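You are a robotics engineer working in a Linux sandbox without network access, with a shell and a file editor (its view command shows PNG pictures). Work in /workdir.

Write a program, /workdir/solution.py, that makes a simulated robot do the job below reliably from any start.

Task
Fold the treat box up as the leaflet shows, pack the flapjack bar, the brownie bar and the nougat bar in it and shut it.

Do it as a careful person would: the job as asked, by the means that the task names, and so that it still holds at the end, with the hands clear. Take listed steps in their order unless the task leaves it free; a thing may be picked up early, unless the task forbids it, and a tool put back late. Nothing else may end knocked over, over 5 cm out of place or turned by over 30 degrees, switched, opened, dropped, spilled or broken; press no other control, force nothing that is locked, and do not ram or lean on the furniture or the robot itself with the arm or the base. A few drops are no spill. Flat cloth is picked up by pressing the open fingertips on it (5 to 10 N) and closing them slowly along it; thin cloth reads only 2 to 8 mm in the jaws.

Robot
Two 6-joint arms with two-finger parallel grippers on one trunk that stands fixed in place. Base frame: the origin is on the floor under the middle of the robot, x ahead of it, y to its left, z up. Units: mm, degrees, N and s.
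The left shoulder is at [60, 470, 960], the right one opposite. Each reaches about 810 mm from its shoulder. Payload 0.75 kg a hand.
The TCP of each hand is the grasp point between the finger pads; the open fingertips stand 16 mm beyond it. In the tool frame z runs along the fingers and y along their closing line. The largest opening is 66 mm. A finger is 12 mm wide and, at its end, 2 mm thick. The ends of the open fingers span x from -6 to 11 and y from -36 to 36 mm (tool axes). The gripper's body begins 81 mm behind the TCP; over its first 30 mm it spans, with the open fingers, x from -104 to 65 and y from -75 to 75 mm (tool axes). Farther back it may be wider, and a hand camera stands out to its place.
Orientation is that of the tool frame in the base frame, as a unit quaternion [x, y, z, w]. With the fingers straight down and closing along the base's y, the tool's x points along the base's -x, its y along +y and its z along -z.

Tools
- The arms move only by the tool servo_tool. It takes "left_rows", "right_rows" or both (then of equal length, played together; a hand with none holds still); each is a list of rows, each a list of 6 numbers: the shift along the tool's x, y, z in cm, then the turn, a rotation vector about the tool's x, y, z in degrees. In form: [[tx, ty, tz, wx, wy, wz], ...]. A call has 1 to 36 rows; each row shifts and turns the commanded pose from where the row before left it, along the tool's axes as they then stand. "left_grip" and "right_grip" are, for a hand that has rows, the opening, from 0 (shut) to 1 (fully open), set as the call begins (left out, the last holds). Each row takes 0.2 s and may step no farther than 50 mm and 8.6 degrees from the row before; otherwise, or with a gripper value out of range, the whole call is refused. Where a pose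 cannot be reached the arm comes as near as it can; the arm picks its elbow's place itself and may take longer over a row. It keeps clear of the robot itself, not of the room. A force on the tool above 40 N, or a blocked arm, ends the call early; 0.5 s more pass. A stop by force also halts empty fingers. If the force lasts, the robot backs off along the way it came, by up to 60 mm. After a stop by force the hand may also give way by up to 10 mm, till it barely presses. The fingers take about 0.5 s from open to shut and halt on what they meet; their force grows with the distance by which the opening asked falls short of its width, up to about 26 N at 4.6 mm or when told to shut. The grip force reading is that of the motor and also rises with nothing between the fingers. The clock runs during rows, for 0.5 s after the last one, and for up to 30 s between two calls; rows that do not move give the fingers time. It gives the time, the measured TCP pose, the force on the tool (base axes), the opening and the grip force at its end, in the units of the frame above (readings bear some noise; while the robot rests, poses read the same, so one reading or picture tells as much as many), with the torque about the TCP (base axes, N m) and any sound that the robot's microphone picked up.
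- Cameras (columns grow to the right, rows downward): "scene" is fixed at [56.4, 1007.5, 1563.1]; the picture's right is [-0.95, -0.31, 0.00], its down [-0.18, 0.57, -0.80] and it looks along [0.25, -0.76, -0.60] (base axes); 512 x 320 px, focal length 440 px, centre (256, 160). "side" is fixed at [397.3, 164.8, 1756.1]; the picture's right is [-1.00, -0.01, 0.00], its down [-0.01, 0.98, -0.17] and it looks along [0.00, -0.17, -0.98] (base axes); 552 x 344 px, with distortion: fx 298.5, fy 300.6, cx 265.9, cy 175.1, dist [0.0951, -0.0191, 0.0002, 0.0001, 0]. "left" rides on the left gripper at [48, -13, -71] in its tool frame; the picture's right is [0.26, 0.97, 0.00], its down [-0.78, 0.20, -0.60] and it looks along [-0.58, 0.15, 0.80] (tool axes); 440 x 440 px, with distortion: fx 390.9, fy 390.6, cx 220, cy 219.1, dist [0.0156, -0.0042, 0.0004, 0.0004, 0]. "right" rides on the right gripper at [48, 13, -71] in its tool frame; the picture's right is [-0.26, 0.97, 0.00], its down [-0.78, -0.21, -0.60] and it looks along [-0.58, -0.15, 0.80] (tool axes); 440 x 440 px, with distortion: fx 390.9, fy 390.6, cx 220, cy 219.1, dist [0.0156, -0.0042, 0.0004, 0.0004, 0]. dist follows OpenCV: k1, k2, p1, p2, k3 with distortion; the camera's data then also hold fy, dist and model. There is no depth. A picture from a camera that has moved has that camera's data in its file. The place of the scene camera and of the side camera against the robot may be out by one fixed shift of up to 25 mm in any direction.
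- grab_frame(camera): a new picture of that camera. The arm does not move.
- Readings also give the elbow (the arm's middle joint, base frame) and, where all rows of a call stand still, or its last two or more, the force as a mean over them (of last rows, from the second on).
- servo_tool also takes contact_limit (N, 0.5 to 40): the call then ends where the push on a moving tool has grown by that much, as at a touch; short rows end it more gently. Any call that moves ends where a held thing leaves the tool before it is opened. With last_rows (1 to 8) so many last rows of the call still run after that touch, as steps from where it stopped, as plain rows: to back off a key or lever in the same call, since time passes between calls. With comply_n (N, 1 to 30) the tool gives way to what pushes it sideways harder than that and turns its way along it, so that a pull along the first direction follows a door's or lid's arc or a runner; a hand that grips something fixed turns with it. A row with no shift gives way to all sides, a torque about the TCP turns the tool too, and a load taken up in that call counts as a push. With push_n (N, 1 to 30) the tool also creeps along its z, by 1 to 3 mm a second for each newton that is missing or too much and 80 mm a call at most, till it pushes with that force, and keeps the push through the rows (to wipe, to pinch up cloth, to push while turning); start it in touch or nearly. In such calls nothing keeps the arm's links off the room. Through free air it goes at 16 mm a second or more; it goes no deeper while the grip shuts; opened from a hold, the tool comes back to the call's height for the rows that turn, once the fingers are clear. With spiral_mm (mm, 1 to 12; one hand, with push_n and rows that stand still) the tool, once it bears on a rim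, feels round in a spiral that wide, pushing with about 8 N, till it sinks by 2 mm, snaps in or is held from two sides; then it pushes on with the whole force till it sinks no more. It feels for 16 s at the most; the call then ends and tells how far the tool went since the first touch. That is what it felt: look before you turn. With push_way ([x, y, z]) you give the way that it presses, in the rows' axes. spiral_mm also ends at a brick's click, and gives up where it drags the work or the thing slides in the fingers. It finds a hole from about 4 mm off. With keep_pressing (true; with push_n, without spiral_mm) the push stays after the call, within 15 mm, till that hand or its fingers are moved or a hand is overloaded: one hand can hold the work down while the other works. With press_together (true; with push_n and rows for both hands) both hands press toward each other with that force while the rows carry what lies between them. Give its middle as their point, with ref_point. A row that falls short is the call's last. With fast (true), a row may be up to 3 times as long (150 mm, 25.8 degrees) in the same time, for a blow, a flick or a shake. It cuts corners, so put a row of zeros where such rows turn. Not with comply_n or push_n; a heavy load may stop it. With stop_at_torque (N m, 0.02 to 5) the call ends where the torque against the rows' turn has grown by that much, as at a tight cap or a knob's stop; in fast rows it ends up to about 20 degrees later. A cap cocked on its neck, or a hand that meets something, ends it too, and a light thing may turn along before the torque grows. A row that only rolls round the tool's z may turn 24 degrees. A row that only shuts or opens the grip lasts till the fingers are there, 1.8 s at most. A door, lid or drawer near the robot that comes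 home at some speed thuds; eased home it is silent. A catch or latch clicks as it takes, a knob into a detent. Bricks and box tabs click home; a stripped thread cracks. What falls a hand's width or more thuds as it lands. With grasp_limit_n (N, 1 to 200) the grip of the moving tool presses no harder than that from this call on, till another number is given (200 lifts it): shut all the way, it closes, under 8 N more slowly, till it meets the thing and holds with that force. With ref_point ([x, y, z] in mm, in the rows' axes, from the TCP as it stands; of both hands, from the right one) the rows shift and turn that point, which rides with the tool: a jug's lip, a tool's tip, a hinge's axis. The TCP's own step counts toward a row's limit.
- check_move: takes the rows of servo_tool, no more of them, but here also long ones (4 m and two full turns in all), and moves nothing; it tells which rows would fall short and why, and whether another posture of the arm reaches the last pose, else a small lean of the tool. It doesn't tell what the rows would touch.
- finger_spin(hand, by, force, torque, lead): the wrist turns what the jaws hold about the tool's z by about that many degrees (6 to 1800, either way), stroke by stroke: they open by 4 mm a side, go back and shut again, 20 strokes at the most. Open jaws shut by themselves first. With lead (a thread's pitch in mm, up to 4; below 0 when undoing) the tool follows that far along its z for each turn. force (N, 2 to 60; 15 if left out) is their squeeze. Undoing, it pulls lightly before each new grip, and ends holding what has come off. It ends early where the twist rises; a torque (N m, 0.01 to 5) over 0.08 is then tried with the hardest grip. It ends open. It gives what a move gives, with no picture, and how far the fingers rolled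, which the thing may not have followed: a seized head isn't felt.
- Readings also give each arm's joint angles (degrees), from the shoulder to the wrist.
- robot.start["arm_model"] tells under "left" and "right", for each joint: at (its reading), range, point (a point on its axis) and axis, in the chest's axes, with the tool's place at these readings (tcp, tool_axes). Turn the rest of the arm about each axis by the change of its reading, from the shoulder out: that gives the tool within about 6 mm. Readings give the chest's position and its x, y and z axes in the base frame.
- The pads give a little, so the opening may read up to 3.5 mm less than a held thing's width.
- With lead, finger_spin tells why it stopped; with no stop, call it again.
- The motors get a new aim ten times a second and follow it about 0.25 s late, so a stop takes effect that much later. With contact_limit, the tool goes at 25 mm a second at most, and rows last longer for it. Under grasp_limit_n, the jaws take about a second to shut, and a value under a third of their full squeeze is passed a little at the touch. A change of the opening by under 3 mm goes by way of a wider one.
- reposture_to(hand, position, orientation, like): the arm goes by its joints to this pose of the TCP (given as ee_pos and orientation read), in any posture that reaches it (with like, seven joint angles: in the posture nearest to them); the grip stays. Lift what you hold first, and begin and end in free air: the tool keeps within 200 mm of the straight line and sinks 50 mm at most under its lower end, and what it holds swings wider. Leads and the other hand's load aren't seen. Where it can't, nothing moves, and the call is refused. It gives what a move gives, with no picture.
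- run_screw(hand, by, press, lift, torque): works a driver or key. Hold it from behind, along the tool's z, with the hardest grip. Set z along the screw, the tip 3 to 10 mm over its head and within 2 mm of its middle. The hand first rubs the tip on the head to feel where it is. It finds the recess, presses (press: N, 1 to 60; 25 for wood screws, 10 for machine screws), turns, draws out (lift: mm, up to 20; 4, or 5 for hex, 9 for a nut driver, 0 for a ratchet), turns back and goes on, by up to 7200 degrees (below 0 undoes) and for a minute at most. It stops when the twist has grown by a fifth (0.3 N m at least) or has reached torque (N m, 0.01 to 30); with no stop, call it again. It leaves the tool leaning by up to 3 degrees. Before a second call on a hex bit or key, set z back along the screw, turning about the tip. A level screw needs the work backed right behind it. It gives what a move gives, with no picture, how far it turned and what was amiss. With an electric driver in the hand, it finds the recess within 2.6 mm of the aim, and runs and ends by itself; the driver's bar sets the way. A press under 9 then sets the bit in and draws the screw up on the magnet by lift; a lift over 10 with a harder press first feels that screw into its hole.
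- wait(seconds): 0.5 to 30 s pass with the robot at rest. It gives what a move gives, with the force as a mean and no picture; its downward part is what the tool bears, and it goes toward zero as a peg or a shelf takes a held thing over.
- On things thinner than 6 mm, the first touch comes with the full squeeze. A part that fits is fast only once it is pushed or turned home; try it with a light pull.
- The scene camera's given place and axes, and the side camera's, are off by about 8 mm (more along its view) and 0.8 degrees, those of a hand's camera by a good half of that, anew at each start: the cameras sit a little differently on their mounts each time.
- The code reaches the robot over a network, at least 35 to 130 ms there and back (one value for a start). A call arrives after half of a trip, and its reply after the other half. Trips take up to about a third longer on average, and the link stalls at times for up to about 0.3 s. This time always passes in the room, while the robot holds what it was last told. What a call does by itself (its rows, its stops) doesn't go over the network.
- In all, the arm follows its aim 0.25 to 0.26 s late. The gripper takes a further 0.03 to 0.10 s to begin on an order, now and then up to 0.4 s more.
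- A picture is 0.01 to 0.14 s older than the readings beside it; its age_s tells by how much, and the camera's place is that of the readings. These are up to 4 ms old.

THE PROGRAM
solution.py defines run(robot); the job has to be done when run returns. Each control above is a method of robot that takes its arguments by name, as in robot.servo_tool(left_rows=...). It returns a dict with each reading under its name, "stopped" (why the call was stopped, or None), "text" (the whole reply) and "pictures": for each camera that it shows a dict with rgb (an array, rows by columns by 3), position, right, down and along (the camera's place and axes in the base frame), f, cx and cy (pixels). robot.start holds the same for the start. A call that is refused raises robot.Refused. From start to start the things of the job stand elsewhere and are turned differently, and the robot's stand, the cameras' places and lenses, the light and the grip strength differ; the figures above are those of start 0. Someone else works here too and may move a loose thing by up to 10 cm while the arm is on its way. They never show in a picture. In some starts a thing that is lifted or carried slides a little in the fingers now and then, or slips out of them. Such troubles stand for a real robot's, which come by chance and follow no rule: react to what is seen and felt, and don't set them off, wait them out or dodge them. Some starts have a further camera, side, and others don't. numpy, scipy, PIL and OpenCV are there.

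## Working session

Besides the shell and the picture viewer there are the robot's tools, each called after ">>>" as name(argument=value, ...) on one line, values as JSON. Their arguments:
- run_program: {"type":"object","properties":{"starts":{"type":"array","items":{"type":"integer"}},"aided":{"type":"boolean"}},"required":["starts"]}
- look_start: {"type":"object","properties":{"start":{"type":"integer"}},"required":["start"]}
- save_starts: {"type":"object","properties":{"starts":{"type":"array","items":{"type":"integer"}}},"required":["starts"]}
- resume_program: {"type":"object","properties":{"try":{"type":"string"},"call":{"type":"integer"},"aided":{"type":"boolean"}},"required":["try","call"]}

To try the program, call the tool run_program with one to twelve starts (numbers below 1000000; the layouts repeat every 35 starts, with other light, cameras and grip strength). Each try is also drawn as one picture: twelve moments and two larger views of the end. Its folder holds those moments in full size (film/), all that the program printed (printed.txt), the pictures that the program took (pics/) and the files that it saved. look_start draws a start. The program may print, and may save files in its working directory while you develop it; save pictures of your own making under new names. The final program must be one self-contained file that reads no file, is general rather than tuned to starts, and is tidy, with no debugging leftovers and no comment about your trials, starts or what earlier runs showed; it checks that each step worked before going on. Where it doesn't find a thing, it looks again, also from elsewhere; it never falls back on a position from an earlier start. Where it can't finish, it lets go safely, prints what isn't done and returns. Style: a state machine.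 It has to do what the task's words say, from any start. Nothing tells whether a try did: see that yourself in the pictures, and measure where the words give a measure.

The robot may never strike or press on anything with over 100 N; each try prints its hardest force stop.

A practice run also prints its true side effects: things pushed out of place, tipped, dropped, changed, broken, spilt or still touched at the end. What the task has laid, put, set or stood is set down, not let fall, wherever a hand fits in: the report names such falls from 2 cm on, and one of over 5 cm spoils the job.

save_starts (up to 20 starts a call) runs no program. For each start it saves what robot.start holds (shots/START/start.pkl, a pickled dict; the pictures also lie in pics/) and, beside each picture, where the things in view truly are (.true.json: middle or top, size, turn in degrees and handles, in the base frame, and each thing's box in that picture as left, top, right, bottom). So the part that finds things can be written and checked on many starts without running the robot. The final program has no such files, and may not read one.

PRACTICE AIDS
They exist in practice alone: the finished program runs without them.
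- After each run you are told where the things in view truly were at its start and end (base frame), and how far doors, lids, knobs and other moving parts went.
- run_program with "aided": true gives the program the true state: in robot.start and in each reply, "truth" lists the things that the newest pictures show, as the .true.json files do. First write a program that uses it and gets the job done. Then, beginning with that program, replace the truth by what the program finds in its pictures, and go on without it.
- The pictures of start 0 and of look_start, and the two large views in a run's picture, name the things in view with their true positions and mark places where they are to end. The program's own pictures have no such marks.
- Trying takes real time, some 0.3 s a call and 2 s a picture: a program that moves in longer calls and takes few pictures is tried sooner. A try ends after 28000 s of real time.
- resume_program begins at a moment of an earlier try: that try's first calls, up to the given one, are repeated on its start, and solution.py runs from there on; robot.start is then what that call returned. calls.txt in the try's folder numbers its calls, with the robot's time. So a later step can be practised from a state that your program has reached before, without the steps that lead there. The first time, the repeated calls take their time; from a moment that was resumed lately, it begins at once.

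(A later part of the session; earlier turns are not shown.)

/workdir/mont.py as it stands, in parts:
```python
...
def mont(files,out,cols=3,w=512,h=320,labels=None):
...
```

```bash
cd /workdir; cat src/picture.py src/edges.py src/dev2.py
```

```text
from rig import *
from scipy.ndimage import gaussian_filter1d, map_coordinates
from scipy.optimize import least_squares

# ---------------------------------------------------------------- pictures

def camera_frame(data):
    axes = np.array([data['right'], data['down'], data['along']], float).T
    return frame(data['position'], Rot.from_matrix(axes).as_matrix())


def nudged(T, change):
    return T @ frame(change[:3], rot_vec(change[3:6]))


def on_table(place, height=0.0):
    return frame([place[0], place[1], TABLE + height], rot_z(place[2]))


class Picture:
    """A camera's picture, sorted into the colours of the things in the job."""

    def __init__(self, data, camera, cast=None):
        self.data, self.camera = data, camera
        self.focal = np.array([data['f'], data.get('fy', data['f'])])
        self.centre = np.array([data['cx'], data['cy']]) - 0.5
        self.dist = np.zeros(5) if data.get('dist') is None else np.asarray(data['dist'])
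        red, green, blue = cv2.split(cv2.GaussianBlur(np.asarray(data['rgb'], np.float32), (0, 0), 1.0) + 6)
        self.light = np.log((red + green + blue) / 3)
        self.warmth = (red - blue) / (red + blue + 8)
        self.tints = np.log(red / green), np.log(green / blue)
        bare, card = ((-0.03, 0.02), (0.2, 0.36)) if cast is None else cast
        a, b = [(self.tints[i] - bare[i]) / (card[i] - bare[i]) * usual for i, usual in enumerate((0.24, 0.35))]
        hue, depth = np.degrees(np.arctan2(b, a)), np.hypot(a, b)
        self.dark = self.light < np.percentile(self.light, 90) - 0.75
        self.colours = {'orange': (hue > 25) & (hue < 65) & (a > 0.36), 'purple': (hue > -80) & (hue < -35) & (depth > 0.22),
                        'blue': (hue > -165) & (hue < -115) & (depth > 0.2), 'pink': (abs(hue) < 22) & (depth > 0.15) & ~self.dark,
                        'card': (hue > 42) & (hue < 72) & (depth > 0.22) & (a <= 0.36),
                        'paper': (0.6 * a + 0.8 * b > 0.028) & (a > -0.03) & ~self.dark, 'table': (depth < 0.1) & ~self.dark}

    def project(self, points, camera=None):
        local = apply(inverse(self.camera if camera is None else camera), points)
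        x, y = np.moveaxis(local[..., :2] / np.maximum(local[..., 2:], 1.0), -1, 0)
        k1, k2, p1, p2, k3 = self.dist
        r2 = np.minimum(x * x + y * y, 2)
        scale = 1 + r2 * (k1 + r2 * (k2 + r2 * k3))
        return np.stack([x * (scale + 2 * p1 * y + 2 * p2 * x) + p2 * r2,
                         y * (scale + 2 * p2 * x + 2 * p1 * y) + p1 * r2], -1) * self.focal + self.centre

    def at(self, image, points):
        """The values of an image where some points show; 0 outside the picture."""
        column, row = np.moveaxis(np.rint(self.project(points)), -1, 0)
        inside = (row >= 0) & (row < image.shape[0]) & (column >= 0) & (column < image.shape[1])
        return image[(row * inside).astype(int), (column * inside).astype(int)] * inside

    def vote(self, colour):
        """1 where the colour shows, -1 where another does, and about 0 where an arm may be in the way."""
        return np.where(self.colours[colour], 1, np.where(self.dark, -0.1, -1)).astype(np.float32)

    def cast_at(self, card, around):
        """The tints of bare table and of card, judged at points where they should show."""
        depth = np.hypot(*self.tints)
        spots = around[self.at(~self.dark & (depth < 0.2), around)], card[self.at(~self.dark & (depth > 0.2), card)]
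        return [[np.median(self.at(tint, part)) for tint in self.tints] for part in spots] if min(map(len, spots)) > 8 else None

    def trace(self, kind, points, along, outward, reach):
        """Look across edges for what the picture shows of them: the pixels, the directions across and the strengths."""
        middle = self.project(points)
        across = (self.project(points + along) - middle) @ [[0, -1], [1, 0]]
        across *= (np.sign(np.sum(across * (self.project(points + outward) - middle), 1))
                   / (np.linalg.norm(across, axis=1) + 1e-9))[:, None]
        offsets = np.arange(-reach - 7, reach + 7.1, 0.5)
        where = (middle[:, None] + offsets[:, None] * across[:, None]).transpose(2, 0, 1)[::-1]
        profile = map_coordinates(self.warmth if kind == 'outline' else self.light, where, order=1, cval=np.nan)
        if kind == 'crease':
            strength = gaussian_filter1d(profile - profile[:, [len(offsets) // 2]], 4, order=2) / 0.0004
        else:
            slope = gaussian_filter1d(np.logaddexp(profile, 4) if kind == 'finger' else profile, 2, order=1)
            strength = {'outline': -slope / 0.008, 'shade': abs(slope) / 0.008, 'finger': slope / 0.02}[kind]
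        if kind != 'finger':
            hidden = cv2.dilate(np.uint8(self.dark & ~self.colours['card'] | self.colours['orange']), np.ones((5, 5)))
            strength *= map_coordinates(hidden, where, order=0, cval=1) == 0
        strength, offsets = np.nan_to_num(strength)[:, 14:-14], offsets[14:-14]
        peaks = (strength[:, 1:-1] >= strength[:, :-2]) & (strength[:, 1:-1] > strength[:, 2:]) & (strength[:, :-2] * strength[:, 2:] > 0)
        best = np.argmax(peaks * strength[:, 1:-1] / (1 + (offsets[1:-1] / reach) ** 2), 1)
        rows = np.arange(len(best))
        before, peak, after = [strength[rows, best + i] for i in range(3)]
        found = offsets[best + 1] + 0.25 * peaks[rows, best] * (before - after) / np.minimum(before - 2 * peak + after, -1e-9)
        return middle + found[:, None] * across, across, peak * peaks[rows, best]


def search(pictures, colour, shape, middle, spans, steps):
    """The place (x, y, turn) at which a shape (points inside, points around) best matches a colour, and the match."""
    points = np.concatenate(shape)
    weights = np.concatenate([np.full(len(part), sign / 2 / len(part)) for part, sign in zip(shape, (1, -1))])
    votes, spans, steps = [picture.vote(colour) for picture in pictures], np.array(spans, float), np.array(steps, float)
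    for _ in range(3):
        xs, ys, turns = [m + np.arange(-span, span + 1e-6, step) for m, span, step in zip(middle, spans, steps)]
        spots = np.array(list(product(xs, ys, [TABLE])))
        scores = np.array([np.mean([picture.at(vote, spots[:, None] + points @ rot_z(turn).T) @ weights
                                    for picture, vote in zip(pictures, votes)], 0) for turn in turns])
        turn, spot = np.unravel_index(scores.argmax(), scores.shape)
        middle, spans, steps = np.r_[spots[spot, :2], turns[turn]], steps * 4 / 3, steps / 3
    return middle, scores.max()


def flat_shape(inside, margin, step):
    """Points just inside and just outside a flat figure, which is given by a test for lying in it."""
    grid = np.array(list(product(np.arange(-400, 400, step), np.arange(-400, 400, step), [0]))) @ rot_z(20)
    near = np.array([inside(grid + rot_z(turn) @ [margin, 0, 0]) for turn in range(0, 360, 45)])
    return grid[inside(grid) & ~near.all(0)], grid[~inside(grid) & near.any(0)]


def refine(misses, count, doubts, noise):
    """The change of some values that makes the misses (pixels) least, the weight of that evidence, and the misses left."""
    start = misses(np.zeros(count))
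    slopes = np.array([(misses(step * 0.01) - start) / 0.01 for step in np.eye(count)]).T
    change = np.zeros(count)
    for _ in range(5):
        weighted = slopes.T / (noise ** 2 + (start + slopes @ change) ** 2)
        change = -np.linalg.solve(weighted @ slopes + np.diag(np.asarray(doubts, float) ** -2), weighted @ start)
    return change, weighted @ slopes, start + slopes @ change
from picture import *

# ---------------------------------------------------------------- the box in pictures

def blank_map():
    """The number (from 1) of the panel at each square millimetre of the flat blank."""
    numbers = np.zeros((1000, 1000), np.uint8)
    for number, panel in enumerate(PANELS.values()):
        cv2.fillPoly(numbers, [np.int32(np.rint(panel.outline[:, :2] + 500))], number + 1)
    return numbers


def panel_at(points):
    column, row = np.moveaxis(np.clip(np.rint(points[..., :2] + 500), 0, 999).astype(int), -1, 0)
    return BLANK_MAP[row, column]


def blank_edges(step=5.0):
    """Rows of: panel, whether on its crease, a point on its edge, the direction along it and the direction out."""
    rows = []
    for number, (name, panel) in enumerate(PANELS.items()):
        children = [i + 1 for i, other in enumerate(PANELS.values()) if other.parent == name]
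        for a, b in zip(panel.outline, np.roll(panel.outline, -1, 0)):
            along, count = unit(b - a), int(np.linalg.norm(b - a) / step)
            outward = np.cross(along, [0, 0, 1])
            for point in np.linspace(a, b, 2 * count + 1)[1::2]:
                if panel_at(point + 2 * outward) not in children:
                    on_crease = panel.parent is not None and abs(apply(inverse(panel.hinge), point)[0]) < 0.1
                    rows.append([number, on_crease, *point, *along, *outward])
    return np.array(rows)


BLANK_MAP = blank_map()
BLANK_EDGES = blank_edges()
BLANK_SHAPE = flat_shape(lambda points: panel_at(points) > 0, 25, 21)


def hits_card(frames, eye, points, within=np.inf):
    """Whether the lines of sight to some points meet the card, up to so many times their length."""
    hit = np.zeros(len(points), bool)
    for number, T in enumerate(frames):
        start, ways = apply(inverse(T), eye), (points - eye) @ T[:3, :3]
        share = -start[2] / (ways[:, 2] + 1e-9)
        hit |= (share > 0) & (share < within) & (panel_at(start + share[:, None] * ways) == number + 1)
    return hit


def frames_of(box):
    return np.array(list(panel_frames(box.pose, box.angles).values()))


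def trace_box(picture, box, reach, kinds, panels=PANELS):
    """The box's edges as found near where they should show: panel, point on it, pixel, direction across, strength, kind."""
    frames, eye = frames_of(box), picture.camera[:3, 3]
    edges = BLANK_EDGES[np.array([name in panels for name in PANELS])[BLANK_EDGES[:, 0].astype(int)]]
    panel, on_crease = edges[:, 0].astype(int), edges[:, 1] > 0
    turns = frames[panel, :3, :3]
    points, along, outward = [np.einsum('nij,nj->ni', turns, edges[:, i:i + 3]) for i in (2, 5, 8)]
    points += frames[panel, :3, 3]
    sight, normal = points - eye, turns[:, :, 2]
    far = np.linalg.norm(sight, axis=1)
    aside = np.cross(along, sight)
    aside *= (np.sign(np.sum(aside * outward, 1)) / np.linalg.norm(aside, axis=1))[:, None]
    clear = ~hits_card(frames, eye, points + aside * (3 + 3 * far / picture.focal[0])[:, None])
    flat = np.array([name in WIDE_CREASES and abs(box.angles[name]) < 4 for name in PANELS])[panel]
    folded = np.array([name in CREASES and abs(box.angles[name]) > 25 for name in PANELS])[panel]
    facing = np.where(on_crease, -np.sum(normal * sight, 1), np.sum(normal * aside, 1))
    offset = CARD / 2 * np.where((on_crease & clear)[:, None], aside, normal * np.sign(facing)[:, None])
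    seen = ~hits_card(frames, eye, points + offset, 1 - 6 / far)
    sorts = {'outline': clear, 'crease': on_crease & flat & ~clear,
             'shade': ~clear & np.where(on_crease, folded, points[:, 2] > TABLE + 10)}
    found = []
    for kind in kinds:
        use = np.flatnonzero(seen & sorts[kind])
        pixels, across, strength = picture.trace(kind, (points + offset)[use], along[use], aside[use], reach)
        local = edges[use, 2:5] + np.einsum('nji,nj->ni', turns[use], offset[use])
        found.append(np.c_[panel[use], local, pixels, across, strength, np.full(len(use), kind == 'shade')][strength > 1])
    return np.concatenate(found)


WIDE_CREASES = [name for name in CREASES if name not in ('front wall', 'wall top', 'inner wall')]


def edge_misses(picture, camera, frames, found):
    T = frames[found[:, 0].astype(int)]
    points = np.einsum('nij,nj->ni', T[:, :3, :3], found[:, 1:4]) + T[:, :3, 3]
    return np.sum((picture.project(points, camera) - found[:, 4:6]) * found[:, 6:8], 1)


def place_camera(picture, box, spans):
    """Put a picture's camera where the flat blank shows it to be. Gives the weight of that evidence, or None."""
    seeming, match = search([picture], 'card', BLANK_SHAPE, box.place, spans, (12, 12, 3))
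    picture.camera = box.pose @ inverse(on_table(seeming, CARD / 2)) @ picture.camera
    scale = picture.focal[0] / np.linalg.norm(picture.camera[:3, 3] - box.pose[:3, 3])
    for reach in np.maximum(np.array([16, 10, 6, 4, 4]) * min(scale, 1.2), 2.5):
        found = trace_box(picture, box, reach, ['outline'] + ['crease'] * bool(reach < 8 and scale > 0.7))
        if len(found) < 50:
            return None
        frames = frames_of(box)
        change, weight, left = refine(lambda x: edge_misses(picture, nudged(picture.camera, x), frames, found),
                                      6, [10, 10, 10, 2, 2, 2], reach / 5)
        picture.camera = nudged(picture.camera, change)
    picture.report = (len(found), np.median(np.abs(left)), match)
    return weight if np.median(np.abs(left)) < 0.6 else None


def fingertip_edges():
    """Points on the open fingers' outline, with the directions along and out of it (tool frame)."""
    rows = []
    for s in (1, -1):
        rows += [[x, s * 33, 16, 1, 0, 0, 0, -s, 1] for x in np.linspace(0.6, 6.4, 8)]
        for corner, along, outward, length in (([-1.3, s * 33, 16], [-0.352, s * 0.096, -1], [-1, -s, 0], 24),
                                               ([8.4, s * 35.5, 16], [0.212, s * 0.409, -1], [1, 0, 0], 12)):
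            rows += [[*(corner + back * np.array(along)), *along, *outward] for back in np.linspace(2, length, 10)]
    return np.split(np.array(rows), 3, axis=1)


def place_on_hand(picture):
    """Put a picture's camera where the open fingers show it to be on the hand. Gives the weight of that evidence."""
    points, along, outward = fingertip_edges()
    for reach in (60, 40, 25, 15, 8, 4, 3):
        pixels, across, strength = picture.trace('finger', points, along, outward, reach)
        change, weight, left = refine(lambda x: np.sum((picture.project(points, nudged(picture.camera, x)) - pixels) * across, 1)
                                      * (strength > 1), 6, [4, 4, 4, *[0.05 if reach > 10 else 0.2] * 3], reach / 4)
        picture.camera = nudged(picture.camera, change)
    picture.report = np.mean((strength > 1) & (np.abs(left) < 0.7))
    return weight if np.mean((strength > 1) & (np.abs(left) < 0.7)) > 0.7 else None
"dev harness: logging, truth, checkpoints"
import pickle,copy,time,traceback,os
from rig import *
np.set_printoptions(suppress=True,linewidth=200,precision=1)
SH={'left side':'L','right side':'R','left front ear':'LF','right front ear':'RF','left back ear':'LB','right back ear':'RB','front wall':'F','wall top':'T','inner wall':'I','back wall':'B','lid':'lid','left lid wing':'LW','right lid wing':'RW','lid flap':'flap'}
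class Spy:
    def __init__(s,robot):
        s.robot=robot; s.start=robot.start; s.Refused=robot.Refused; s.n=0; s.T={}; s.f=open('out.txt','w'); s.last=s.start; s.upd(s.start)
    def upd(s,r):
        s.seen={t['name']:t for t in r.get('truth',[])}; s.T.update(s.seen)
    def p(s,*a): print(*a,file=s.f,flush=True)
    def __getattr__(s,name):
        f=getattr(s.robot,name)
        def g(**k):
            r=f(**k); s.n+=1; s.upd(r)
            if name!='grab_frame':
                s.last=r
                extra=[l for l in r['text'].split('\n') if not l.startswith(('left_','right_','left joints allow','right joints allow','chest','clock','stops so'))]
                extra=[l for l in extra if name!='wait' or 'stop' in l or 'back' in l or 'ound' in l or 'click' in l]
                if extra: s.p('   !!',s.n,extra)
            return r
        return g
    def state(s,names=None):
        t=s.seen.get('treat box')
        return ('%s %d%s '%([int(v) for v in t['centre'][:2]],t['yaw'],' tilt%s'%t['tilt'] if t['tilt'] else '') if t else '')+' '.join('%s=%.0f'%(v,s.seen['treat box '+k]['now']) for k,v in SH.items() if 'treat box '+k in s.seen and (abs(s.seen['treat box '+k]['now'])>1.5 if names is None else k in names))
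def note(rig,tag,arm=None):
    s=rig.robot
    s.p(s.n,tag,*(['e',apply(arm.pose,TIP)-apply(arm.goal,TIP),'g %.1f/%.0f'%(arm.gap,arm.squeeze),'F',np.round(s.last[arm.name+'_ft_force']).astype(int)] if arm else []),s.state(getattr(rig,'watch',None)))
Rig.note=note
def truth_box(spy,box,cam='side'):
    from scipy.optimize import least_squares
    if cam:
        spy.grab_frame(camera=cam)
    for k in SH:
        if 'treat box '+k in spy.T: box.angles[k]=spy.T['treat box '+k]['now']
    t=spy.T['treat box']; x0=np.array([*t['centre'][:2],t['yaw']])
    def res(x):
        box.place=x; F=panel_frames(box.pose,box.angles)
        return np.concatenate([x-x0]+[apply(F[k],(PANELS[k].outline.min(0)+PANELS[k].outline.max(0))/2)[:2]-spy.seen['treat box '+k]['centre'][:2] for k in SH if 'treat box '+k in spy.seen])
    box.place=least_squares(res,x0,loss='cauchy').x
def save(rig,*things):
    r=rig.robot; rig.robot=None; pickle.dump((rig,things),open('state%d.pkl'%r.n,'wb')); rig.robot=r; r.p('## checkpoint',r.n)
def load(spy,run,n):
    rig,things=pickle.load(open('/workdir/runs/%s/state%d.pkl'%(run,n),'rb')); rig.robot=spy; spy.n=n; return (rig,*things)
CAL={27:([-8.25,2.32,-1.28,1.26,-.4,.22,-3.65,-2.28,-2.0],[4.61,-2.75,-1.19,-.36,-.18,-.02,1.74,.9,1.7]),4:([-6.03,-1.29,-1.7,.92,-.24,-.1,-2.32,-1.01,-1.9],[-2.84,.27,-.04,.84,.24,-.2,-2.62,-.82,.2])}

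def recentre(rig,box,place,drag):
    truth_box(rig.robot,box); d=box.place-place
    if np.hypot(*d[:2])>14 or abs(d[2])>5: drag(rig,box,place); truth_box(rig.robot,box)
```

```bash
cd /workdir; cat src/fold.py src/ears.py
```

```text
from rig import *

# ---------------------------------------------------------------- folding a crease with one hand

LEVEL = -3.0                # the lean with one fingertip on the card and the other on the table
MOST_LEAN = 50.0
FLAT = 6.0
SLIDING = 40.0              # a panel this steep to the closing line slides along the finger
SET_TIME = 5.0


def springs_back_to(angle):
    return 0.62 * (angle - 8.7)


def overfold_for(angle):
    return angle / 0.62 + 8.7


class Crease:
    """A hand astride a crease that lies on the table.

    One fingertip (the anchor) presses on the card beside the crease. The other takes the panel
    along as the hand leans over the anchor and closes.
    """

    def __init__(self, arm, hinge, length, along, side, tilts, most_lean=MOST_LEAN):
        self.arm, self.length, self.side, self.tilts, self.along, self.most_lean = arm, length, side, tilts, along, most_lean
        self.hinge = hinge @ frame([0, along, 0])

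    def pose(self, anchor, lean, gap, height=0.0):
        tilt = np.interp(lean, [10, self.most_lean], self.tilts)
        R = rot_y(lean) @ rot_x(tilt) @ hand_axes([0, 0, -1], [self.side, 0, 0])
        return self.hinge @ tip_pose([anchor, 0, CARD / 2 + height], R, self.side, gap)

    def anchor_now(self):
        return apply(inverse(self.hinge) @ self.arm.pose, TIP + [0, self.side * self.arm.gap / 2, 0])

    def lean_now(self):
        across = self.side * (inverse(self.hinge) @ self.arm.pose)[:3, 1]
        return np.degrees(np.arctan2(-across[2], across[0]))

    def seen_from_anchor(self, anchor, lean, angle):
        """For points on the panel's outer face: how far across the jaws and how far up the fingers they lie."""
        face = np.c_[-np.linspace(0, self.length, 50), np.zeros(50), np.full(50, -CARD / 2)] @ rot_y(angle).T
        local = (face - [anchor, 0, CARD / 2 + 2.5 * np.sin(np.radians(max(lean, 0)))]) @ rot_y(lean)
        return -local[:, 0], local[:, 2]

    def gap_for(self, anchor, lean, angle):
        across, depth = self.seen_from_anchor(anchor, lean, angle)
        return (across - 0.096 * depth)[depth >= min(0, depth.max())].max()

    def lean_for(self, anchor, angle, depth):
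        """The lean at which the panel's edge lies so far up the fingers."""
        across, height = [v[-1] for v in self.seen_from_anchor(anchor, 0, angle)]
        return np.degrees(np.arccos(np.clip(depth / np.hypot(across, height), -1, 1)) - np.arctan2(across, height))


def choose_crease(rig, hinge, length, spots, anchor, leans, obstacles=NOTHING):
    """The arm, the spot along the hinge and the tilt of the hand that suit best."""
    tilts = (0, 10, -10, 20, -20, 30, -30)
    options = sorted(product(tilts, tilts, spots, rig.arms, (1, -1)), key=lambda o: o[0] ** 2 + (o[1] - o[0]) ** 2)
    best, least = None, np.inf
    for first, last, along, arm, side in options:
        cost = (first ** 2 + (last - first) ** 2) / 600
        if cost >= least:
            break
        crease = Crease(arm, hinge, length, along, side, (first, last), leans[-1])
        poses = [crease.pose(anchor, lean, 60 - 0.8 * lean) for lean in leans]
        cost += rig.strain(arm, [lifted(poses[0], CRUISE - TABLE)] + poses, obstacles)
        if cost < least:
            cost += abs(arm.joints_for(poses[0])[5]) / 2000 + abs(along) / 2000
        if cost < least:
            best, least = crease, cost
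    if best is None:
        raise Trouble('no hand can get astride the crease')
    return best


def plan_stroke(crease, angle, top):
    """Where the anchor goes, and the stages (panel's angle, lean, gap) of a stroke."""
    anchor = min(FULL_GAP - 4.5 - crease.length * np.cos(np.radians(min(angle, 90))), 38)
    least = LEVEL if angle < FLAT else 0.0
    depth = min(crease.seen_from_anchor(anchor, least, angle)[1][-1], max(crease.length - 0.7 * anchor - 10, 16))
    lean = least if angle < SLIDING else np.clip(crease.lean_for(anchor, angle, depth + 3), 0, angle - SLIDING)
    while lean > 1 and crease.gap_for(anchor, lean, angle) > FULL_GAP - 5:
        lean -= 1
    stages = [(angle, lean, crease.gap_for(anchor, lean, angle))]
    if angle < SLIDING:
        depth = crease.seen_from_anchor(anchor, lean, angle)[1][-1]
        while lean < (32 if least < 0 else crease.most_lean - 3) and angle < 100:
            angle += 4.0
            lean = max(lean, crease.lean_for(anchor, angle, depth))
            stages.append((angle, lean, crease.gap_for(anchor, lean, angle)))
    else:
        for angle in np.linspace(angle, top, int((top - angle) / 20) + 2)[1:]:
            most = min(lean + 16, crease.most_lean, max(angle - SLIDING - 15, lean))
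            lean = np.clip(crease.lean_for(anchor, angle, depth), lean, most)
            stages.append((angle, lean, crease.gap_for(anchor, lean, angle)))
    return anchor, stages


def fold_stroke(rig, crease, angle, top):
    """Fold a panel on from the angle it has, and hold it there so that the crease sets.

    A low panel's edge is wedged against the finger, so a light squeeze takes it along as far as the hand
    leans. A steep one slides along the finger and follows the closing jaws up to the top.
    """
    arm = crease.arm
    anchor, stages = plan_stroke(crease, angle, top)
    inward = (arm.shoulder - crease.hinge[:3, 3])[:2]
    press = (0, 0, -np.interp(np.linalg.norm(inward), [320, 540], [23, 29]) - 3 * crease.hinge[:2, 0] @ unit(inward)
             + 3 * (angle >= SLIDING))
    _, lean, snug = stages[0]
    wide = min(snug + 9, FULL_GAP)
    begin = crease.pose(anchor, lean, wide)
    rig.travel(arm, begin @ frame([0, 0, -12 - crease.length * np.sin(np.radians(min(angle, 90)))]), wide)
    rig.settle(arm)
    going = rig.move(arm, begin, step=10) and rig.move(arm, force=press)
    if going and angle < FLAT:
        lean -= np.clip(crease.lean_now() - lean, -1.5, 1.5)
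        going = rig.move(arm, crease.pose(anchor, lean, wide), force=press)
    passed = stages[:1]
    if angle < SLIDING:
        going = going and rig.move(arm, crease.pose(anchor, lean, snug - 1), force=press, gap=stages[-1][2] - 8,
                                   grasp_limit_n=14 if angle < FLAT else 8, still=6)
        rig.note('shut %.1f lean %.1f' % (snug, crease.lean_now()), arm)
        going = going and rig.move(arm, *[crease.pose(anchor, lean, gap - 2) for _, lean, gap in stages[1:]], force=press, turn=4)
        passed = stages[::-5][::-1]
    else:
        for reached, lean, gap in stages[1:]:
            if going:
                anchor += np.clip(crease.anchor_now()[0] - anchor, -3, 3) / 2
                gap = crease.gap_for(anchor, lean, reached)
                going = rig.work(arm, crease.pose(anchor, lean, gap), force=press, gap=gap, turn=4, grasp_limit_n=200)
                passed.append((reached, lean, gap))
    rig.note('top %.0f %.0f %.1f' % passed[-1], arm)
    if going:
        rig.wait(SET_TIME)
        rig.note('held', arm)
        rig.move(arm, force=(0, 0, -8))
    for reached, lean, gap in passed[-2::-1] or passed:
        gap = min(gap + 8, FULL_GAP)
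        rig.move(arm, crease.pose(anchor, lean, gap), force=(0, 0, -5), gap=gap, turn=7, grasp_limit_n=200)
        if reached < springs_back_to(passed[-1][0]):
            break
    rig.move(arm, arm.goal, arm.goal @ frame([0, 0, -50]))
    rig.note('released', arm)
from fold import *

# ---------------------------------------------------------------- one hand holds the box down, the other folds

HOLD = (0.0, 0.0, -25.0)


def choose_hold(rig, box, arm, spots, obstacles, swings=(0, 25, -25, 50, -50), shift=np.eye(4), clear=10.0):
    """The best pose, with its cost, in which the open fingertips can press on the card at one of the spots."""
    toward, card = box.place[2] - 90 * np.sign(arm.shoulder[1]), box.raised_points()
    options = [(i / 20 + (swing / 90) ** 2 + (lean / 90) ** 2 + roll / 3600, spot, swing, lean, roll)
               for (i, spot), swing, lean, roll in product(enumerate(spots), swings, (10, 20, 28, 35, 42), (0, 180))]
    best, least = None, np.inf
    for cost, spot, swing, lean, roll in sorted(options):
        if cost >= least:
            break
        T = tip_pose(apply(box.pose, [*spot, CARD / 2]), leaning(toward + swing, lean, roll), 0, FULL_GAP)
        cost += rig.strain(arm, [lifted(T, 90), T, shift @ T], obstacles) + max(clear - finger_room(T, FULL_GAP, card), 0) ** 2 / 25
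        if cost < least:
            best, least = T, cost
    return best, least


def choose_pair(rig, box, worker, ways, spots, obstacles, **choices):
    """Of some ways (cost, poses) for the working hand, the best one together with a hold for the other hand."""
    ranked = sorted(((cost + rig.strain(worker, poses[::3] + poses[-1:], obstacles), poses) for cost, poses in ways),
                    key=lambda way: way[0])
    best, least = None, np.inf
    for cost, poses in ranked[:8]:
        if cost >= least:
            break
        taken = np.r_[as_balls(box.raised_points()), swept(worker, poses[::3] + poses[-1:])]
        hold, more = choose_hold(rig, box, rig.other(worker), spots, taken, **choices)
        if cost + more < least:
            best, least = (poses, hold), cost + more
    if best is None:
        raise Trouble('the two hands find no room at the box')
    return best


def hold_down(rig, arm, T, force=HOLD):
    rig.travel(arm, lifted(T, 55), FULL_GAP)
    rig.move(arm, T, step=14)
    rig.move(arm, force=force)


def let_go(rig, arm):
    rig.move(arm, arm.goal, arm.goal, lifted(arm.goal, 70))


def drag_box(rig, box, place):
    """Press on both ends of the box and slide it over the table."""
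    begin, end = box.pose, frame([*place[:2], box.pose[2, 3]], rot_z(place[2]))
    holds = {}
    for arm, ys in ((rig.left, (205, 170, 110)), (rig.right, (-110, -50, -165, -10))):
        spots = [(x, y) for y in ys for x in (0, -40) if y > -80 or box.angles['front wall'] + box.angles['wall top'] < 6]
        holds[arm], _ = choose_hold(rig, box, arm, spots, as_balls(box.raised_points()), shift=end @ inverse(begin))
        if holds[arm] is None:
            raise Trouble('the %s hand cannot slide the box' % arm.name)
    for arm in rig.arms:
        hold_down(rig, arm, holds[arm], (0, 0, -15))
    far, turn = gap_between(begin, end)
    shifts = [blend(begin, end, s) @ inverse(begin) for s in np.linspace(0, 1, int(max(far / 10, turn / 2)) + 2)]
    rig.play({arm: [(shift @ T, np.r_[4 * unit((shifts[-1] @ T - T)[:2, 3]), -15]) for shift in shifts] for arm, T in holds.items()})
    for arm in rig.arms:
        let_go(rig, arm)
    box.place = np.array(place, float)
    rig.note('dragged')


def ear_pose(hinge, angle, R, clear=0.0):
    """The shut fingers against the outer face of a standing ear, and whether it is their tips that touch it."""
    face = hinge @ frame(R=rot_y(angle))
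    spot = apply(face, [-34, 0, -CARD / 2]) - [0, 0, 6]
    T = tip_pose(spot, R)
    corners = np.concatenate([finger_corners(side, 0, back) for back in (0, 30) for side in (1, -1)])
    ahead = (apply(T, corners) - spot) @ face[:3, 2]
    return frame(-face[:3, 2] * (clear + ahead.max())) @ T, ahead.argmax() < len(corners) / 2


def fold_ear(rig, box, name, top):
    """Sweep an ear inward, beyond where it is to stay. The holding hand keeps the side from tipping in."""
    worker = rig.right if 'front' in name else rig.left
    hinge, angle = box.hinge(name), box.angles[name]
    x, y = np.sign(PANELS[name].hinge[:2, 3])
    ways = []
    for swing, lean, roll in product((-35, -10, 15, 40), (15, 28, 40), (0, 45, -45, 90, -90, 135, -135, 180)):
        R = leaning(box.place[2] - y * (90 - x * swing), lean, roll)
        poses, low = zip(*[ear_pose(hinge, a, R) for a in np.linspace(angle, top, 13)])
        ways.append(((lean / 80) ** 2 + abs(roll) / 2000 + 0.15 * low[-4:].count(False), [ear_pose(hinge, angle, R, 9)[0], *poses]))
    poses, hold = choose_pair(rig, box, worker, ways, [(44.5 * x, -y * far) for far in (30, 50, 10, 68)],
                              as_balls(box.raised_points()), swings=(0,), clear=-20)
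    hold_down(rig, rig.other(worker), hold)
    rig.travel(worker, lifted(poses[0], 42), 0)
    if rig.move(worker, *poses, step=8):
        rig.wait(SET_TIME)
        rig.note('ear held', worker)
        rig.move(worker, *poses[:max(int(12 * (springs_back_to(top) - 20 - angle) / (top - angle)), 0) or None:-1])
    rig.move(worker, lifted(worker.goal, 60))
    let_go(rig, rig.other(worker))
    rig.note('ear released', worker)
```

```bash
cd /workdir; cat src/front.py src/lid.py; cat runs/048_start27/solution.py; echo ------; cat runs/050_start27/solution.py; echo -----; cat runs/051_start27/solution.py; echo ----; cat runs/052_start27/solution.py; cat o.sh
```

```text
from ears import *

# ---------------------------------------------------------------- the front wall
# Stages of the inner fingertip: mm inward of the front crease, lean, gap, height; then N inward and N down.

LIFT = [(-112, -14, 0, -3, 0, 5), (-103, -14, 0, -3, 13, 4), (-101, -14, 0, 11, 13, 0), (-96, -18, 0, 24, 12, 1),
        (-88, -22, 0, 37, 9, 2), (-76, -25, 0, 49, 5, 1), (-62, -25, 0, 55, 0, 0), (-65, -27, 0, 24, 0, 0),
        (-53, -30, 0, 29, 4, -2), (-45, -33, 0, 40, 4, -2), (-34, -36, 0, 49, 4, -1)]
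RAISE = [(-18, -40, 54, 57, 3, 0), (0, -40, 54, 61, 3, 0), (20, -40, 54, 63, 3, 0), (39, -40, 54, 59, 5, 3)]
PINCH = [(gap * np.cos(np.radians(lean)) - 2, lean, gap, 13 - gap * np.sin(np.radians(lean)), 3, 6)
         for lean, gap in ((-38, 54), (-25, 43), (-16, 33), (-8, 22), (0, 12))]


def roll_front(rig, box):
    """Sweep the front wall up and its inner wall over the ears, then pinch the two till the tabs click."""
    arm, hinge = rig.right, box.hinge('front wall')
    stages = LIFT + RAISE + PINCH
    ways = []
    for side, tilt in product((1, -1), (0, 10, -10, 20, -20)):
        crease = Crease(arm, hinge, 0, 0, side, (tilt, tilt))
        ways.append(((tilt / 25) ** 2, [crease.pose(*stage[:4]) for stage in stages]))
    poses, hold = choose_pair(rig, box, arm, ways, [(x, y) for y in (35, 50) for x in (0, -30, 30)], NOTHING)
    hold_down(rig, rig.left, hold, (0, 0, -28))
    rig.travel(arm, lifted(poses[0], 15), 0)
    for T, (_, _, gap, _, inward, down) in zip(poses[:-4], stages):
        rig.work(arm, T, step=5, gap=gap, force=hinge[:3, :3] @ (inward, 0, -down))
        rig.note('stage %d' % gap, arm)
    rig.work(arm, *poses[-4:], turn=7, gap=0, grasp_limit_n=10, force=hinge[:3, :3] @ (2, 0, -4), still=2)
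    rig.note('pinched', arm)
    seat_tabs(rig, hinge, poses[-1])
    rig.move(arm, gap=30, still=2)
    rig.note('opened', arm)
    rig.move(arm, lifted(arm.goal, 60))
    let_go(rig, rig.left)
    rig.note('front released', arm)


def seat_tabs(rig, hinge, upright):
    """Rocking the pinch lifts the tabs over the floor; a light pinch that slides down sets them in their slots."""
    arm, pivot = rig.right, hinge @ frame([6, 0, 14])
    back, level, ahead = [pivot @ frame(R=rot_y(rock)) @ inverse(pivot) @ upright for rock in (-14, -2, 3)]
    for _ in range(5):
        rig.work(arm, arm.goal, gap=0, grasp_limit_n=200, still=3)
        rig.work(arm, ahead, turn=3)
        rig.note('ahead', arm)
        rig.work(arm, back, turn=2, still=2)
        rig.note('back', arm)
        rig.work(arm, level, turn=3, still=1)
        rig.note('level', arm)
        if arm.gap < 11:
            rig.work(arm, arm.goal, gap=0, grasp_limit_n=9, still=3)
            rig.note('light', arm)
            rig.work(arm, lifted(level, -5), step=2, force=(0, 0, -16), still=2)
            rig.note('down', arm)
        if rig.sounds.count('click') >= 2:
            return


def bear_on_front(rig, box, force, along=0.0):
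    """Press on top of the front wall with the underside of the right hand's shut fingers."""
    arm, hinge = rig.right, box.hinge('front wall')
    T, = rig.easiest(arm, [(abs(tilt) / 30, [Crease(arm, hinge, 0, along, side, (tilt, tilt)).pose(24, -45, 0, 42)])
                           for side in (1, -1) for tilt in (0, 15, -15)])
    rig.travel(arm, lifted(T, 20), 0)
    rig.move(arm, T, step=5)
    rig.move(arm, force=(0, 0, -force), still=3)
from front import *

# ---------------------------------------------------------------- the back wall and the lid
# Stages of a sweep: the back wall's angle, the lid's angle, mm along the lid to the fingertip, the hand's lean.

SWEEP = [(46, 3, 138, -60), (55, 6, 135, -60), (60, 9, 95, -60), (68, 14, 55, -55), (85, 25, 55, -45),
         (90, 45, 55, -35), (90, 60, 55, -32)]
TUCK_SPOT = 24.0            # mm down the flap to the fingertip that pushes it in


def on_lid(wall, bend, along, flap=0.0, down=0.0):
    """Distance inward from the back crease, and height, of a point on the outer face of the lid or its flap."""
    turns = np.radians(np.cumsum([wall, bend, flap, -90]))
    lengths = np.array([48.1, along, down, CARD / 2])
    return np.array([-lengths @ np.cos(turns), lengths @ np.sin(turns) - CARD / 2])


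def easiest_run(rig, arm, hinge, stages):
    """The poses for a run of stages (mm inward of a crease, height, lean, gap)."""
    creases = [Crease(arm, hinge, 0, 0, side, (tilt, tilt)) for side in (1, -1) for tilt in (0, 12, -12, 25, -25)]
    return rig.easiest(arm, [((crease.tilts[0] / 30) ** 2, [crease.pose(inward, lean, gap, height) for inward, height, lean, gap in stages])
                             for crease in creases])


def sweep_stages(box, gap):
    """From behind the leaning lid, up along its outer face."""
    wall, bend = box.angles['back wall'], box.angles['lid']
    end = on_lid(wall, bend, 163)
    return [(*(end + [inward, -24]), -60, gap) for inward in (-45, 0)] + [
        (*on_lid(*stage[:3]), stage[3], gap) for stage in SWEEP if stage[0] + stage[1] > wall + bend]


def lift_lid(rig, box, top=78.0):
    """Lift the lid by its flap, so that it stays off the table. The right hand goes on holding the box."""
    arm, hinge = rig.left, box.hinge('back wall')
    flap = box.hinge('lid flap') @ frame(R=rot_y(box.angles['lid flap'] - 90))
    turns = [hinge @ frame(R=rot_y(a)) @ inverse(hinge) for a in np.linspace(0, top - box.angles['back wall'], 10)]
    ways = []
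    for side, tilt in product((1, -1), (0, 15, -15, 30, -30)):
        crease = Crease(arm, flap, 0, 0, side, (tilt, tilt))
        ways.append(((tilt / 40) ** 2, [turn @ crease.pose(0, -1.2 * i, 0, 14) for i, turn in enumerate(turns)]))
    poses, hold = choose_pair(rig, box, arm, ways, [(0, -10), (-20, -10), (0, -25)], NOTHING)
    hold_down(rig, rig.right, hold, (0, 0, -20))
    rig.travel(arm, poses[0] @ frame([0, 0, -35]), 36)
    rig.move(arm, poses[0], step=10)
    rig.move(arm, gap=0, still=3)
    rig.note('flap held', arm)
    if rig.work(arm, *poses, step=15):
        rig.wait(SET_TIME)
        rig.note('raised', arm)
        rig.work(arm, *poses[:4:-1], step=15)
    rig.move(arm, gap=FULL_GAP, still=2)
    rig.move(arm, arm.goal @ frame([0, 0, -50]))
    rig.note('back released', arm)


def raise_back(rig, box):
    arm = rig.left
    poses = easiest_run(rig, arm, box.hinge('back wall'), sweep_stages(box, 0)[:-2])
    rig.travel(arm, poses[0], 0, TABLE + 220)
    if rig.move(arm, *poses, step=10):
        rig.wait(SET_TIME)
        rig.note('back up', arm)
    rig.move(arm, *poses[:2:-1], poses[0], step=15)
    rig.note('back left', arm)


def shut_lid(rig, box):
    left, right = rig.arms
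    back, front = box.hinge('back wall'), box.hinge('front wall')
    flap = box.angles['lid flap']
    path = [(60, angle) for angle in np.linspace(flap, 110, 5)] + [(66, 110), (72, 110), (78, 110), (82, 110)]
    astride = [(46 * np.cos(np.radians(32)) - 1.5, 48 + 37.5 * np.tan(np.radians(90 - bend)), -32, 46) for bend, _ in path + [(90, 0)]]
    poses = easiest_run(rig, left, back, sweep_stages(box, FULL_GAP) + astride)
    sweep, astride = poses[:-len(astride)], poses[-len(astride):]
    spots = [on_lid(90, bend - 2, 163, angle, TUCK_SPOT) * [-1, 1] + [172 + 4 * (angle - flap) / (110 - flap), 2]
             for bend, angle in [(50, flap)] + path]
    stages = [(16, 47), (8, 58), (-22, 75), (-22, spots[0][1])] + spots
    bearing, *tuck = easiest_run(rig, right, front, [(*spot, -58, 0) for spot in stages])
    rig.travel(right, lifted(bearing, 20), 0)
    rig.move(right, bearing, step=5)
    rig.move(right, force=(0, 0, -22))
    rig.travel(left, sweep[0], FULL_GAP, TABLE + 250)
    rig.move(left, *sweep, step=10)
    rig.note('lid up', left)
    rig.work(left, astride[0], gap=46, force=(0, 0, -4), step=3)
    rig.note('astride', left)
    rig.move(right)
    rig.move(right, *tuck[:4], step=10)
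    rig.note('right out', right)
    for A, B, (_, angle) in zip(astride, tuck[4:], path):
        push = front[:3, 0] * (angle - flap) / 9
        rig.play({arm: [(blend(arm.goal, T, s), force) for s in (0.25, 0.5, 0.75, 1)]
                  for arm, T, force in ((left, A, left.force), (right, B, push))})
        rig.note('tuck', right)
        rig.note('    ', left)
    rig.robot.grab_frame(camera='scene')
    rig.move(right, tuck[1], step=6)
    rig.note('right out', left)
    rig.move(left, astride[-1], step=2, force=(0, 0, -15), still=2)
    rig.note('shut', left)
    rig.move(left, force=(0, 0, -25), still=2)
    rig.wait(SET_TIME)
    rig.note('pressed', left)
import sys; sys.path.insert(0,'/workdir/src')
from lid import *
from dev2 import *
def run(robot):
    spy=Spy(robot); rig=Rig(spy); box=Box(); truth_box(spy,box,None)
    s=27
    for a,c in zip(rig.arms,CAL[s]): a.errors[:9]=c; a.restart()
    for a in rig.arms: rig.park(a)
    P=np.array([410,62,0.])
    def panels(todo):
      for name,spots,want in todo:
        rig.watch=[name]
        for k in range(5):
            recentre(rig,box,P,drag_box); a=box.angles[name]
            if a>=want-5: break
            c=choose_crease(rig,box.hinge(name),panel_length(name),spots,15 if a<40 else 30,(0,25,50),as_balls(box.raised_points()))
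            rig.park(rig.other(c.arm))
            spy.p('==',name,c.arm.name,c.along,c.side,c.tilts)
            fold_stroke(rig,c,a,overfold_for(want)+5)
      rig.park(c.arm); save(rig,box); rig.watch=None
    panels([('right side',(0,60,-60),87),('left side',(0,60,-60),87)])
    for name in ('left back ear','right back ear','left front ear','right front ear'):
        truth_box(spy,box)
        fold_ear(rig,box,name,overfold_for(88)+(6 if 'back' in name else 0))
        for a in rig.arms: rig.park(a)
    save(rig,box)
    for name in ('right side','left side'):
        rig.watch=[name]
        truth_box(spy,box); a=box.angles[name]
        c=choose_crease(rig,box.hinge(name),panel_length(name),(0,30,-30),38,(5,25,40),as_balls(box.raised_points()))
        rig.park(rig.other(c.arm))
        fold_stroke(rig,c,a,95)
    rig.park(c.arm)
    recentre(rig,box,P,drag_box); save(rig,box)
    rig.watch=['front wall','wall top','inner wall','left side','right side','left front ear','right front ear']
    roll_front(rig,box)
    rig.park(rig.left); truth_box(spy,box)
    bear_on_front(rig,box,22); let_go(rig,rig.right); rig.note('clicked')
    for a in rig.arms: rig.park(a)
    truth_box(spy,box); save(rig,box)
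    panels([('right lid wing',(0,30),93),('left lid wing',(0,),93),('lid flap',(0,50,-50),55)])
------
import sys; sys.path.insert(0,'/workdir/src')
from lid import *
from dev2 import *
def run(robot):
    spy=Spy(robot); rig,box=load(spy,'048_start27',239)
    rig.watch=['front wall','wall top','inner wall']
    roll_front(rig,box)
    rig.park(rig.left); truth_box(spy,box)
    bear_on_front(rig,box,22); rig.note('bear',rig.right); let_go(rig,rig.right); rig.note('clicked')
    for a in rig.arms: rig.park(a)
    truth_box(spy,box); save(rig,box)
    if rig.sounds.count('click')<2: return
    P=np.array([410,62,0.])
    def panels(todo):
      for name,spots,want in todo:
        rig.watch=[name]
        for k in range(5):
            recentre(rig,box,P,drag_box); a=box.angles[name]
            if a>=want-5: break
            c=choose_crease(rig,box.hinge(name),panel_length(name),spots,15 if a<40 else 30,(0,25,50),as_balls(box.raised_points()))
            rig.park(rig.other(c.arm))
            spy.p('==',name,c.arm.name,c.along,c.side,c.tilts)
            fold_stroke(rig,c,a,overfold_for(want)+5)
      rig.park(c.arm); save(rig,box); rig.watch=None
    panels([('right lid wing',(0,30),93),('left lid wing',(0,),93),('lid flap',(0,50,-50),55)])
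-----
import sys; sys.path.insert(0,'/workdir/src')
from lid import *
from dev2 import *
def run(robot):
    spy=Spy(robot); rig,box=load(spy,'050_start27',499)
    rig.watch=['back wall','lid','lid flap','left lid wing','right lid wing','left back ear','right back ear']
    lift_lid(rig,box); truth_box(spy,box); rig.note('lifted')
    raise_back(rig,box); let_go(rig,rig.right)
    for a in rig.arms: rig.park(a,TABLE+240)
    truth_box(spy,box);rig.note('ready');save(rig,box)
    rig.watch=['back wall','lid','lid flap']
    shut_lid(rig,box); save(rig,box)
    rig.move(rig.left,gap=52)
    let_go(rig, rig.left)
    rig.note('lid released', rig.left)
    rig.wait(30);rig.note('later')
    rig.move(rig.right,lifted(rig.right.goal,40))
    for a in rig.arms: rig.park(a,TABLE+200)
    truth_box(spy,box);rig.note('end');save(rig,box)
----
import sys; sys.path.insert(0,'/workdir/src')
from lid import *
from dev2 import *
def run(robot):
    spy=Spy(robot); rig,box=load(spy,'051_start27',521)
    rig.watch=['back wall','lid','lid flap']
    shut_lid(rig,box); save(rig,box)
    rig.move(rig.left,gap=52)
    let_go(rig, rig.left)
    rig.note('lid released', rig.left)
    rig.wait(30);rig.note('later')
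    rig.move(rig.right,lifted(rig.right.goal,40))
    for a in rig.arms: rig.park(a,TABLE+200)
    truth_box(spy,box);rig.note('end');save(rig,box)
#!/bin/bash
# compact view of a run's log: o.sh RUN PATTERN [LINES] [keep e/F]
if [ -z "$4" ]; then X='s/ e \[[^]]*\]//; s/ F \[[^]]*\]//;'; fi
sed -E "s/  */ /g; $X s/; the commanded pose.*//; s/ \(the readings are.*//; s/the force on the tool passed its limit at/force/" runs/$1*/out.txt | grep -E "${2:-.}" | cut -c1-170 | head -${3:-50}
```

```bash
cd /workdir; cat mont.py; cat t12.py; cat t13.py; cat t6.py; python3 -c "
from mont import *
mont(['shots/27/pics/000_scene.png','shots/27/pics/000_left.png','shots/27/pics/000_right.png'],'tmp/m.png',3,512,400)
" ; ls shots/27 shots/27/pics
```

```text
import sys,cv2,numpy as np
def mont(files,out,cols=3,w=512,h=320,labels=None):
    ims=[]
    for i,f in enumerate(files):
        im=cv2.imread(f) if isinstance(f,str) else f
        if im is None: im=np.zeros((h,w,3),np.uint8)
        s=min(w/im.shape[1],h/im.shape[0])
        im=cv2.resize(im,None,fx=s,fy=s,interpolation=cv2.INTER_AREA if s<1 else cv2.INTER_CUBIC)
        c=np.zeros((h,w,3),np.uint8); c[:min(h,im.shape[0]),:min(w,im.shape[1])]=im[:h,:w]
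        lab=labels[i] if labels else (f[-30:] if isinstance(f,str) else '')
        cv2.putText(c,lab,(3,14),0,0.45,(0,255,255),1)
        ims.append(c)
    while len(ims)%cols: ims.append(np.zeros((h,w,3),np.uint8))
    cv2.imwrite(out,np.vstack([np.hstack(ims[i:i+cols]) for i in range(0,len(ims),cols)]))
if __name__=='__main__':
    mont(sys.argv[5:],sys.argv[1],int(sys.argv[2]),int(sys.argv[3]),int(sys.argv[4]))
import sys,pickle,time,json; sys.path.insert(0,'src')
from edges import *
from mont import mont
np.set_printoptions(suppress=True,linewidth=200,precision=1)
def truth(s):
    return {x['name']:x for c in ('scene','side','left','right') for x in json.load(open(f'shots/{s}/pics/000_{c}.true.json'))['things']}
def pics(s):
    d=pickle.load(open(f'shots/{s}/start.pkl','rb')); t=truth(s)['treat box']
    box=Box(); box.place=np.r_[t['centre'][:2],t['yaw']]; out=[]
    for c in ('scene','side'):
        p=Picture(d['pictures'][c],camera_frame(d['pictures'][c])); place_camera(p,box,(60,60,6))
        out.append(Picture(p.data,p.camera,p.cast_at(*[apply(box.pose,x) for x in BLANK_SHAPE])))
    return box,out
def classes(p):
    im=np.zeros(p.light.shape+(3,),np.uint8); im[~p.dark]=(0,90,0)
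    for k,c in dict(table=(130,130,130),paper=(255,255,255),card=(0,220,220),pink=(180,180,255),orange=(0,100,255),purple=(200,0,160),blue=(255,80,0)).items(): im[p.colours[k]]=c
    return im
if __name__=='__main__':
    ims=[]
    for s in (0,3,9,15,24,27):
        box,ps=pics(s); ims+=[classes(p) for p in ps]
    mont(ims,'tmp/a.png',3,512,320,['']*12)
from t12 import *
def shape(W,H,lean,m=30,step=18):
    ins,out=flat_shape(lambda p:(abs(p[:,1])<W/2)&(p[:,0]>0)&(p[:,0]<H),m,step)
    out=out@rot_y(-lean).T; low=out[:,2]<0; out[low,0]/=np.cos(np.radians(lean)); out[low,2]=0
    return ins@rot_y(-lean).T,out
D=[pics(s) for s in range(0,35,2)]
g=np.array([400,300,60.]); P=[search(ps,'paper',shape(*g),[640,100,0],(120,250,40),(15,15,8))[0] for b,ps in D]
def score(g):
    sh=shape(*g,15,8); r=[search(ps,'paper',sh,p,(6,6,1.5),(6,6,1.5)) for (b,ps),p in zip(D,P)]
    return np.mean([x[1] for x in r]),[x[0] for x in r]
best,P=score(g)
for st in (1,1,.5,.25):
    for d in np.diag([16,16,4.])*st:
        for sg in (1,-1):
            while True:
                v,Q=score(g+sg*d)
                if v<=best: break
                best,P,g=v,Q,g+sg*d
    print(g,best,flush=True)
for (b,ps),p in zip(D,P): print(p,b.place,search(ps[:1],'paper',shape(*g),[640,100,0],(120,250,40),(15,15,8)))
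import sys; sys.path.insert(0,'src')
from dev0 import *
from scipy.optimize import least_squares
np.set_printoptions(suppress=True,linewidth=200)
out=pickle.load(open('tmp/fits.pkl','rb'))
Q0=np.array([0,40,70,0,60,0.])
for s in [4,27,33]:
    D=[o for o in out if o[0]==s and o[2]>190 and o[3]<.45]
    Q=[arm_joints(SHOULDER[o[1]],o[4],o[6]) for o in D]
    def res(X):
        r=[]
        for o,q in zip(D,Q):
            h=o[1]; x=X[:24] if h=='left' else X[24:48]
            T=frame(SHOULDER[h]+x[:3],rot_vec(x[21:24]))@arm_chain(np.zeros(3),q+x[3:9]+x[15:21]*np.radians(q-Q0))[0]@frame(x[9:12])@CAM[h]@frame(R=rot_vec(x[12:15]))@inverse(CAM[h])
            Bc=frame([400,50,740])@frame([*X[48:50],0],rot_z(X[50]))@frame([-400,-50,-740])
            E=Bc@o[5]
            r.append(np.r_[E[:3,3]-T[:3,3],3*vec_of(E[:3,:3]@T[:3,:3].T)])
        return np.array(r)
    for name,idx in [('joints',range(3,15)),('+shift',range(15)),('+gain',range(3,21)),('+both',range(21)),('+shift+tilt',list(range(15))+[21,22])]:
        use=np.zeros(24);use[list(idx)]=1; use=np.r_[use,use,1,1,1]
        f=least_squares(lambda x:np.r_[res(x*use).ravel(),x[:48]*.05,x[48:]],np.zeros(51),loss='soft_l1')
        print(s,len(D),name.ljust(10),np.round(res(f.x*use).std(0)/[1,1,1,3,3,3],2),np.round(f.x[48:],1))
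        if name in('+shift',): print('   ',list(np.round(f.x[list(idx)],2).tolist()),list(np.round(f.x[24:][list(idx)],2).tolist()))
shots/27:
pics
start.pkl

shots/27/pics:
000_left.json
000_left.png
000_left.true.json
000_right.json
000_right.png
000_right.true.json
000_scene.json
000_scene.png
000_scene.true.json
000_side.json
000_side.png
000_side.true.json
```

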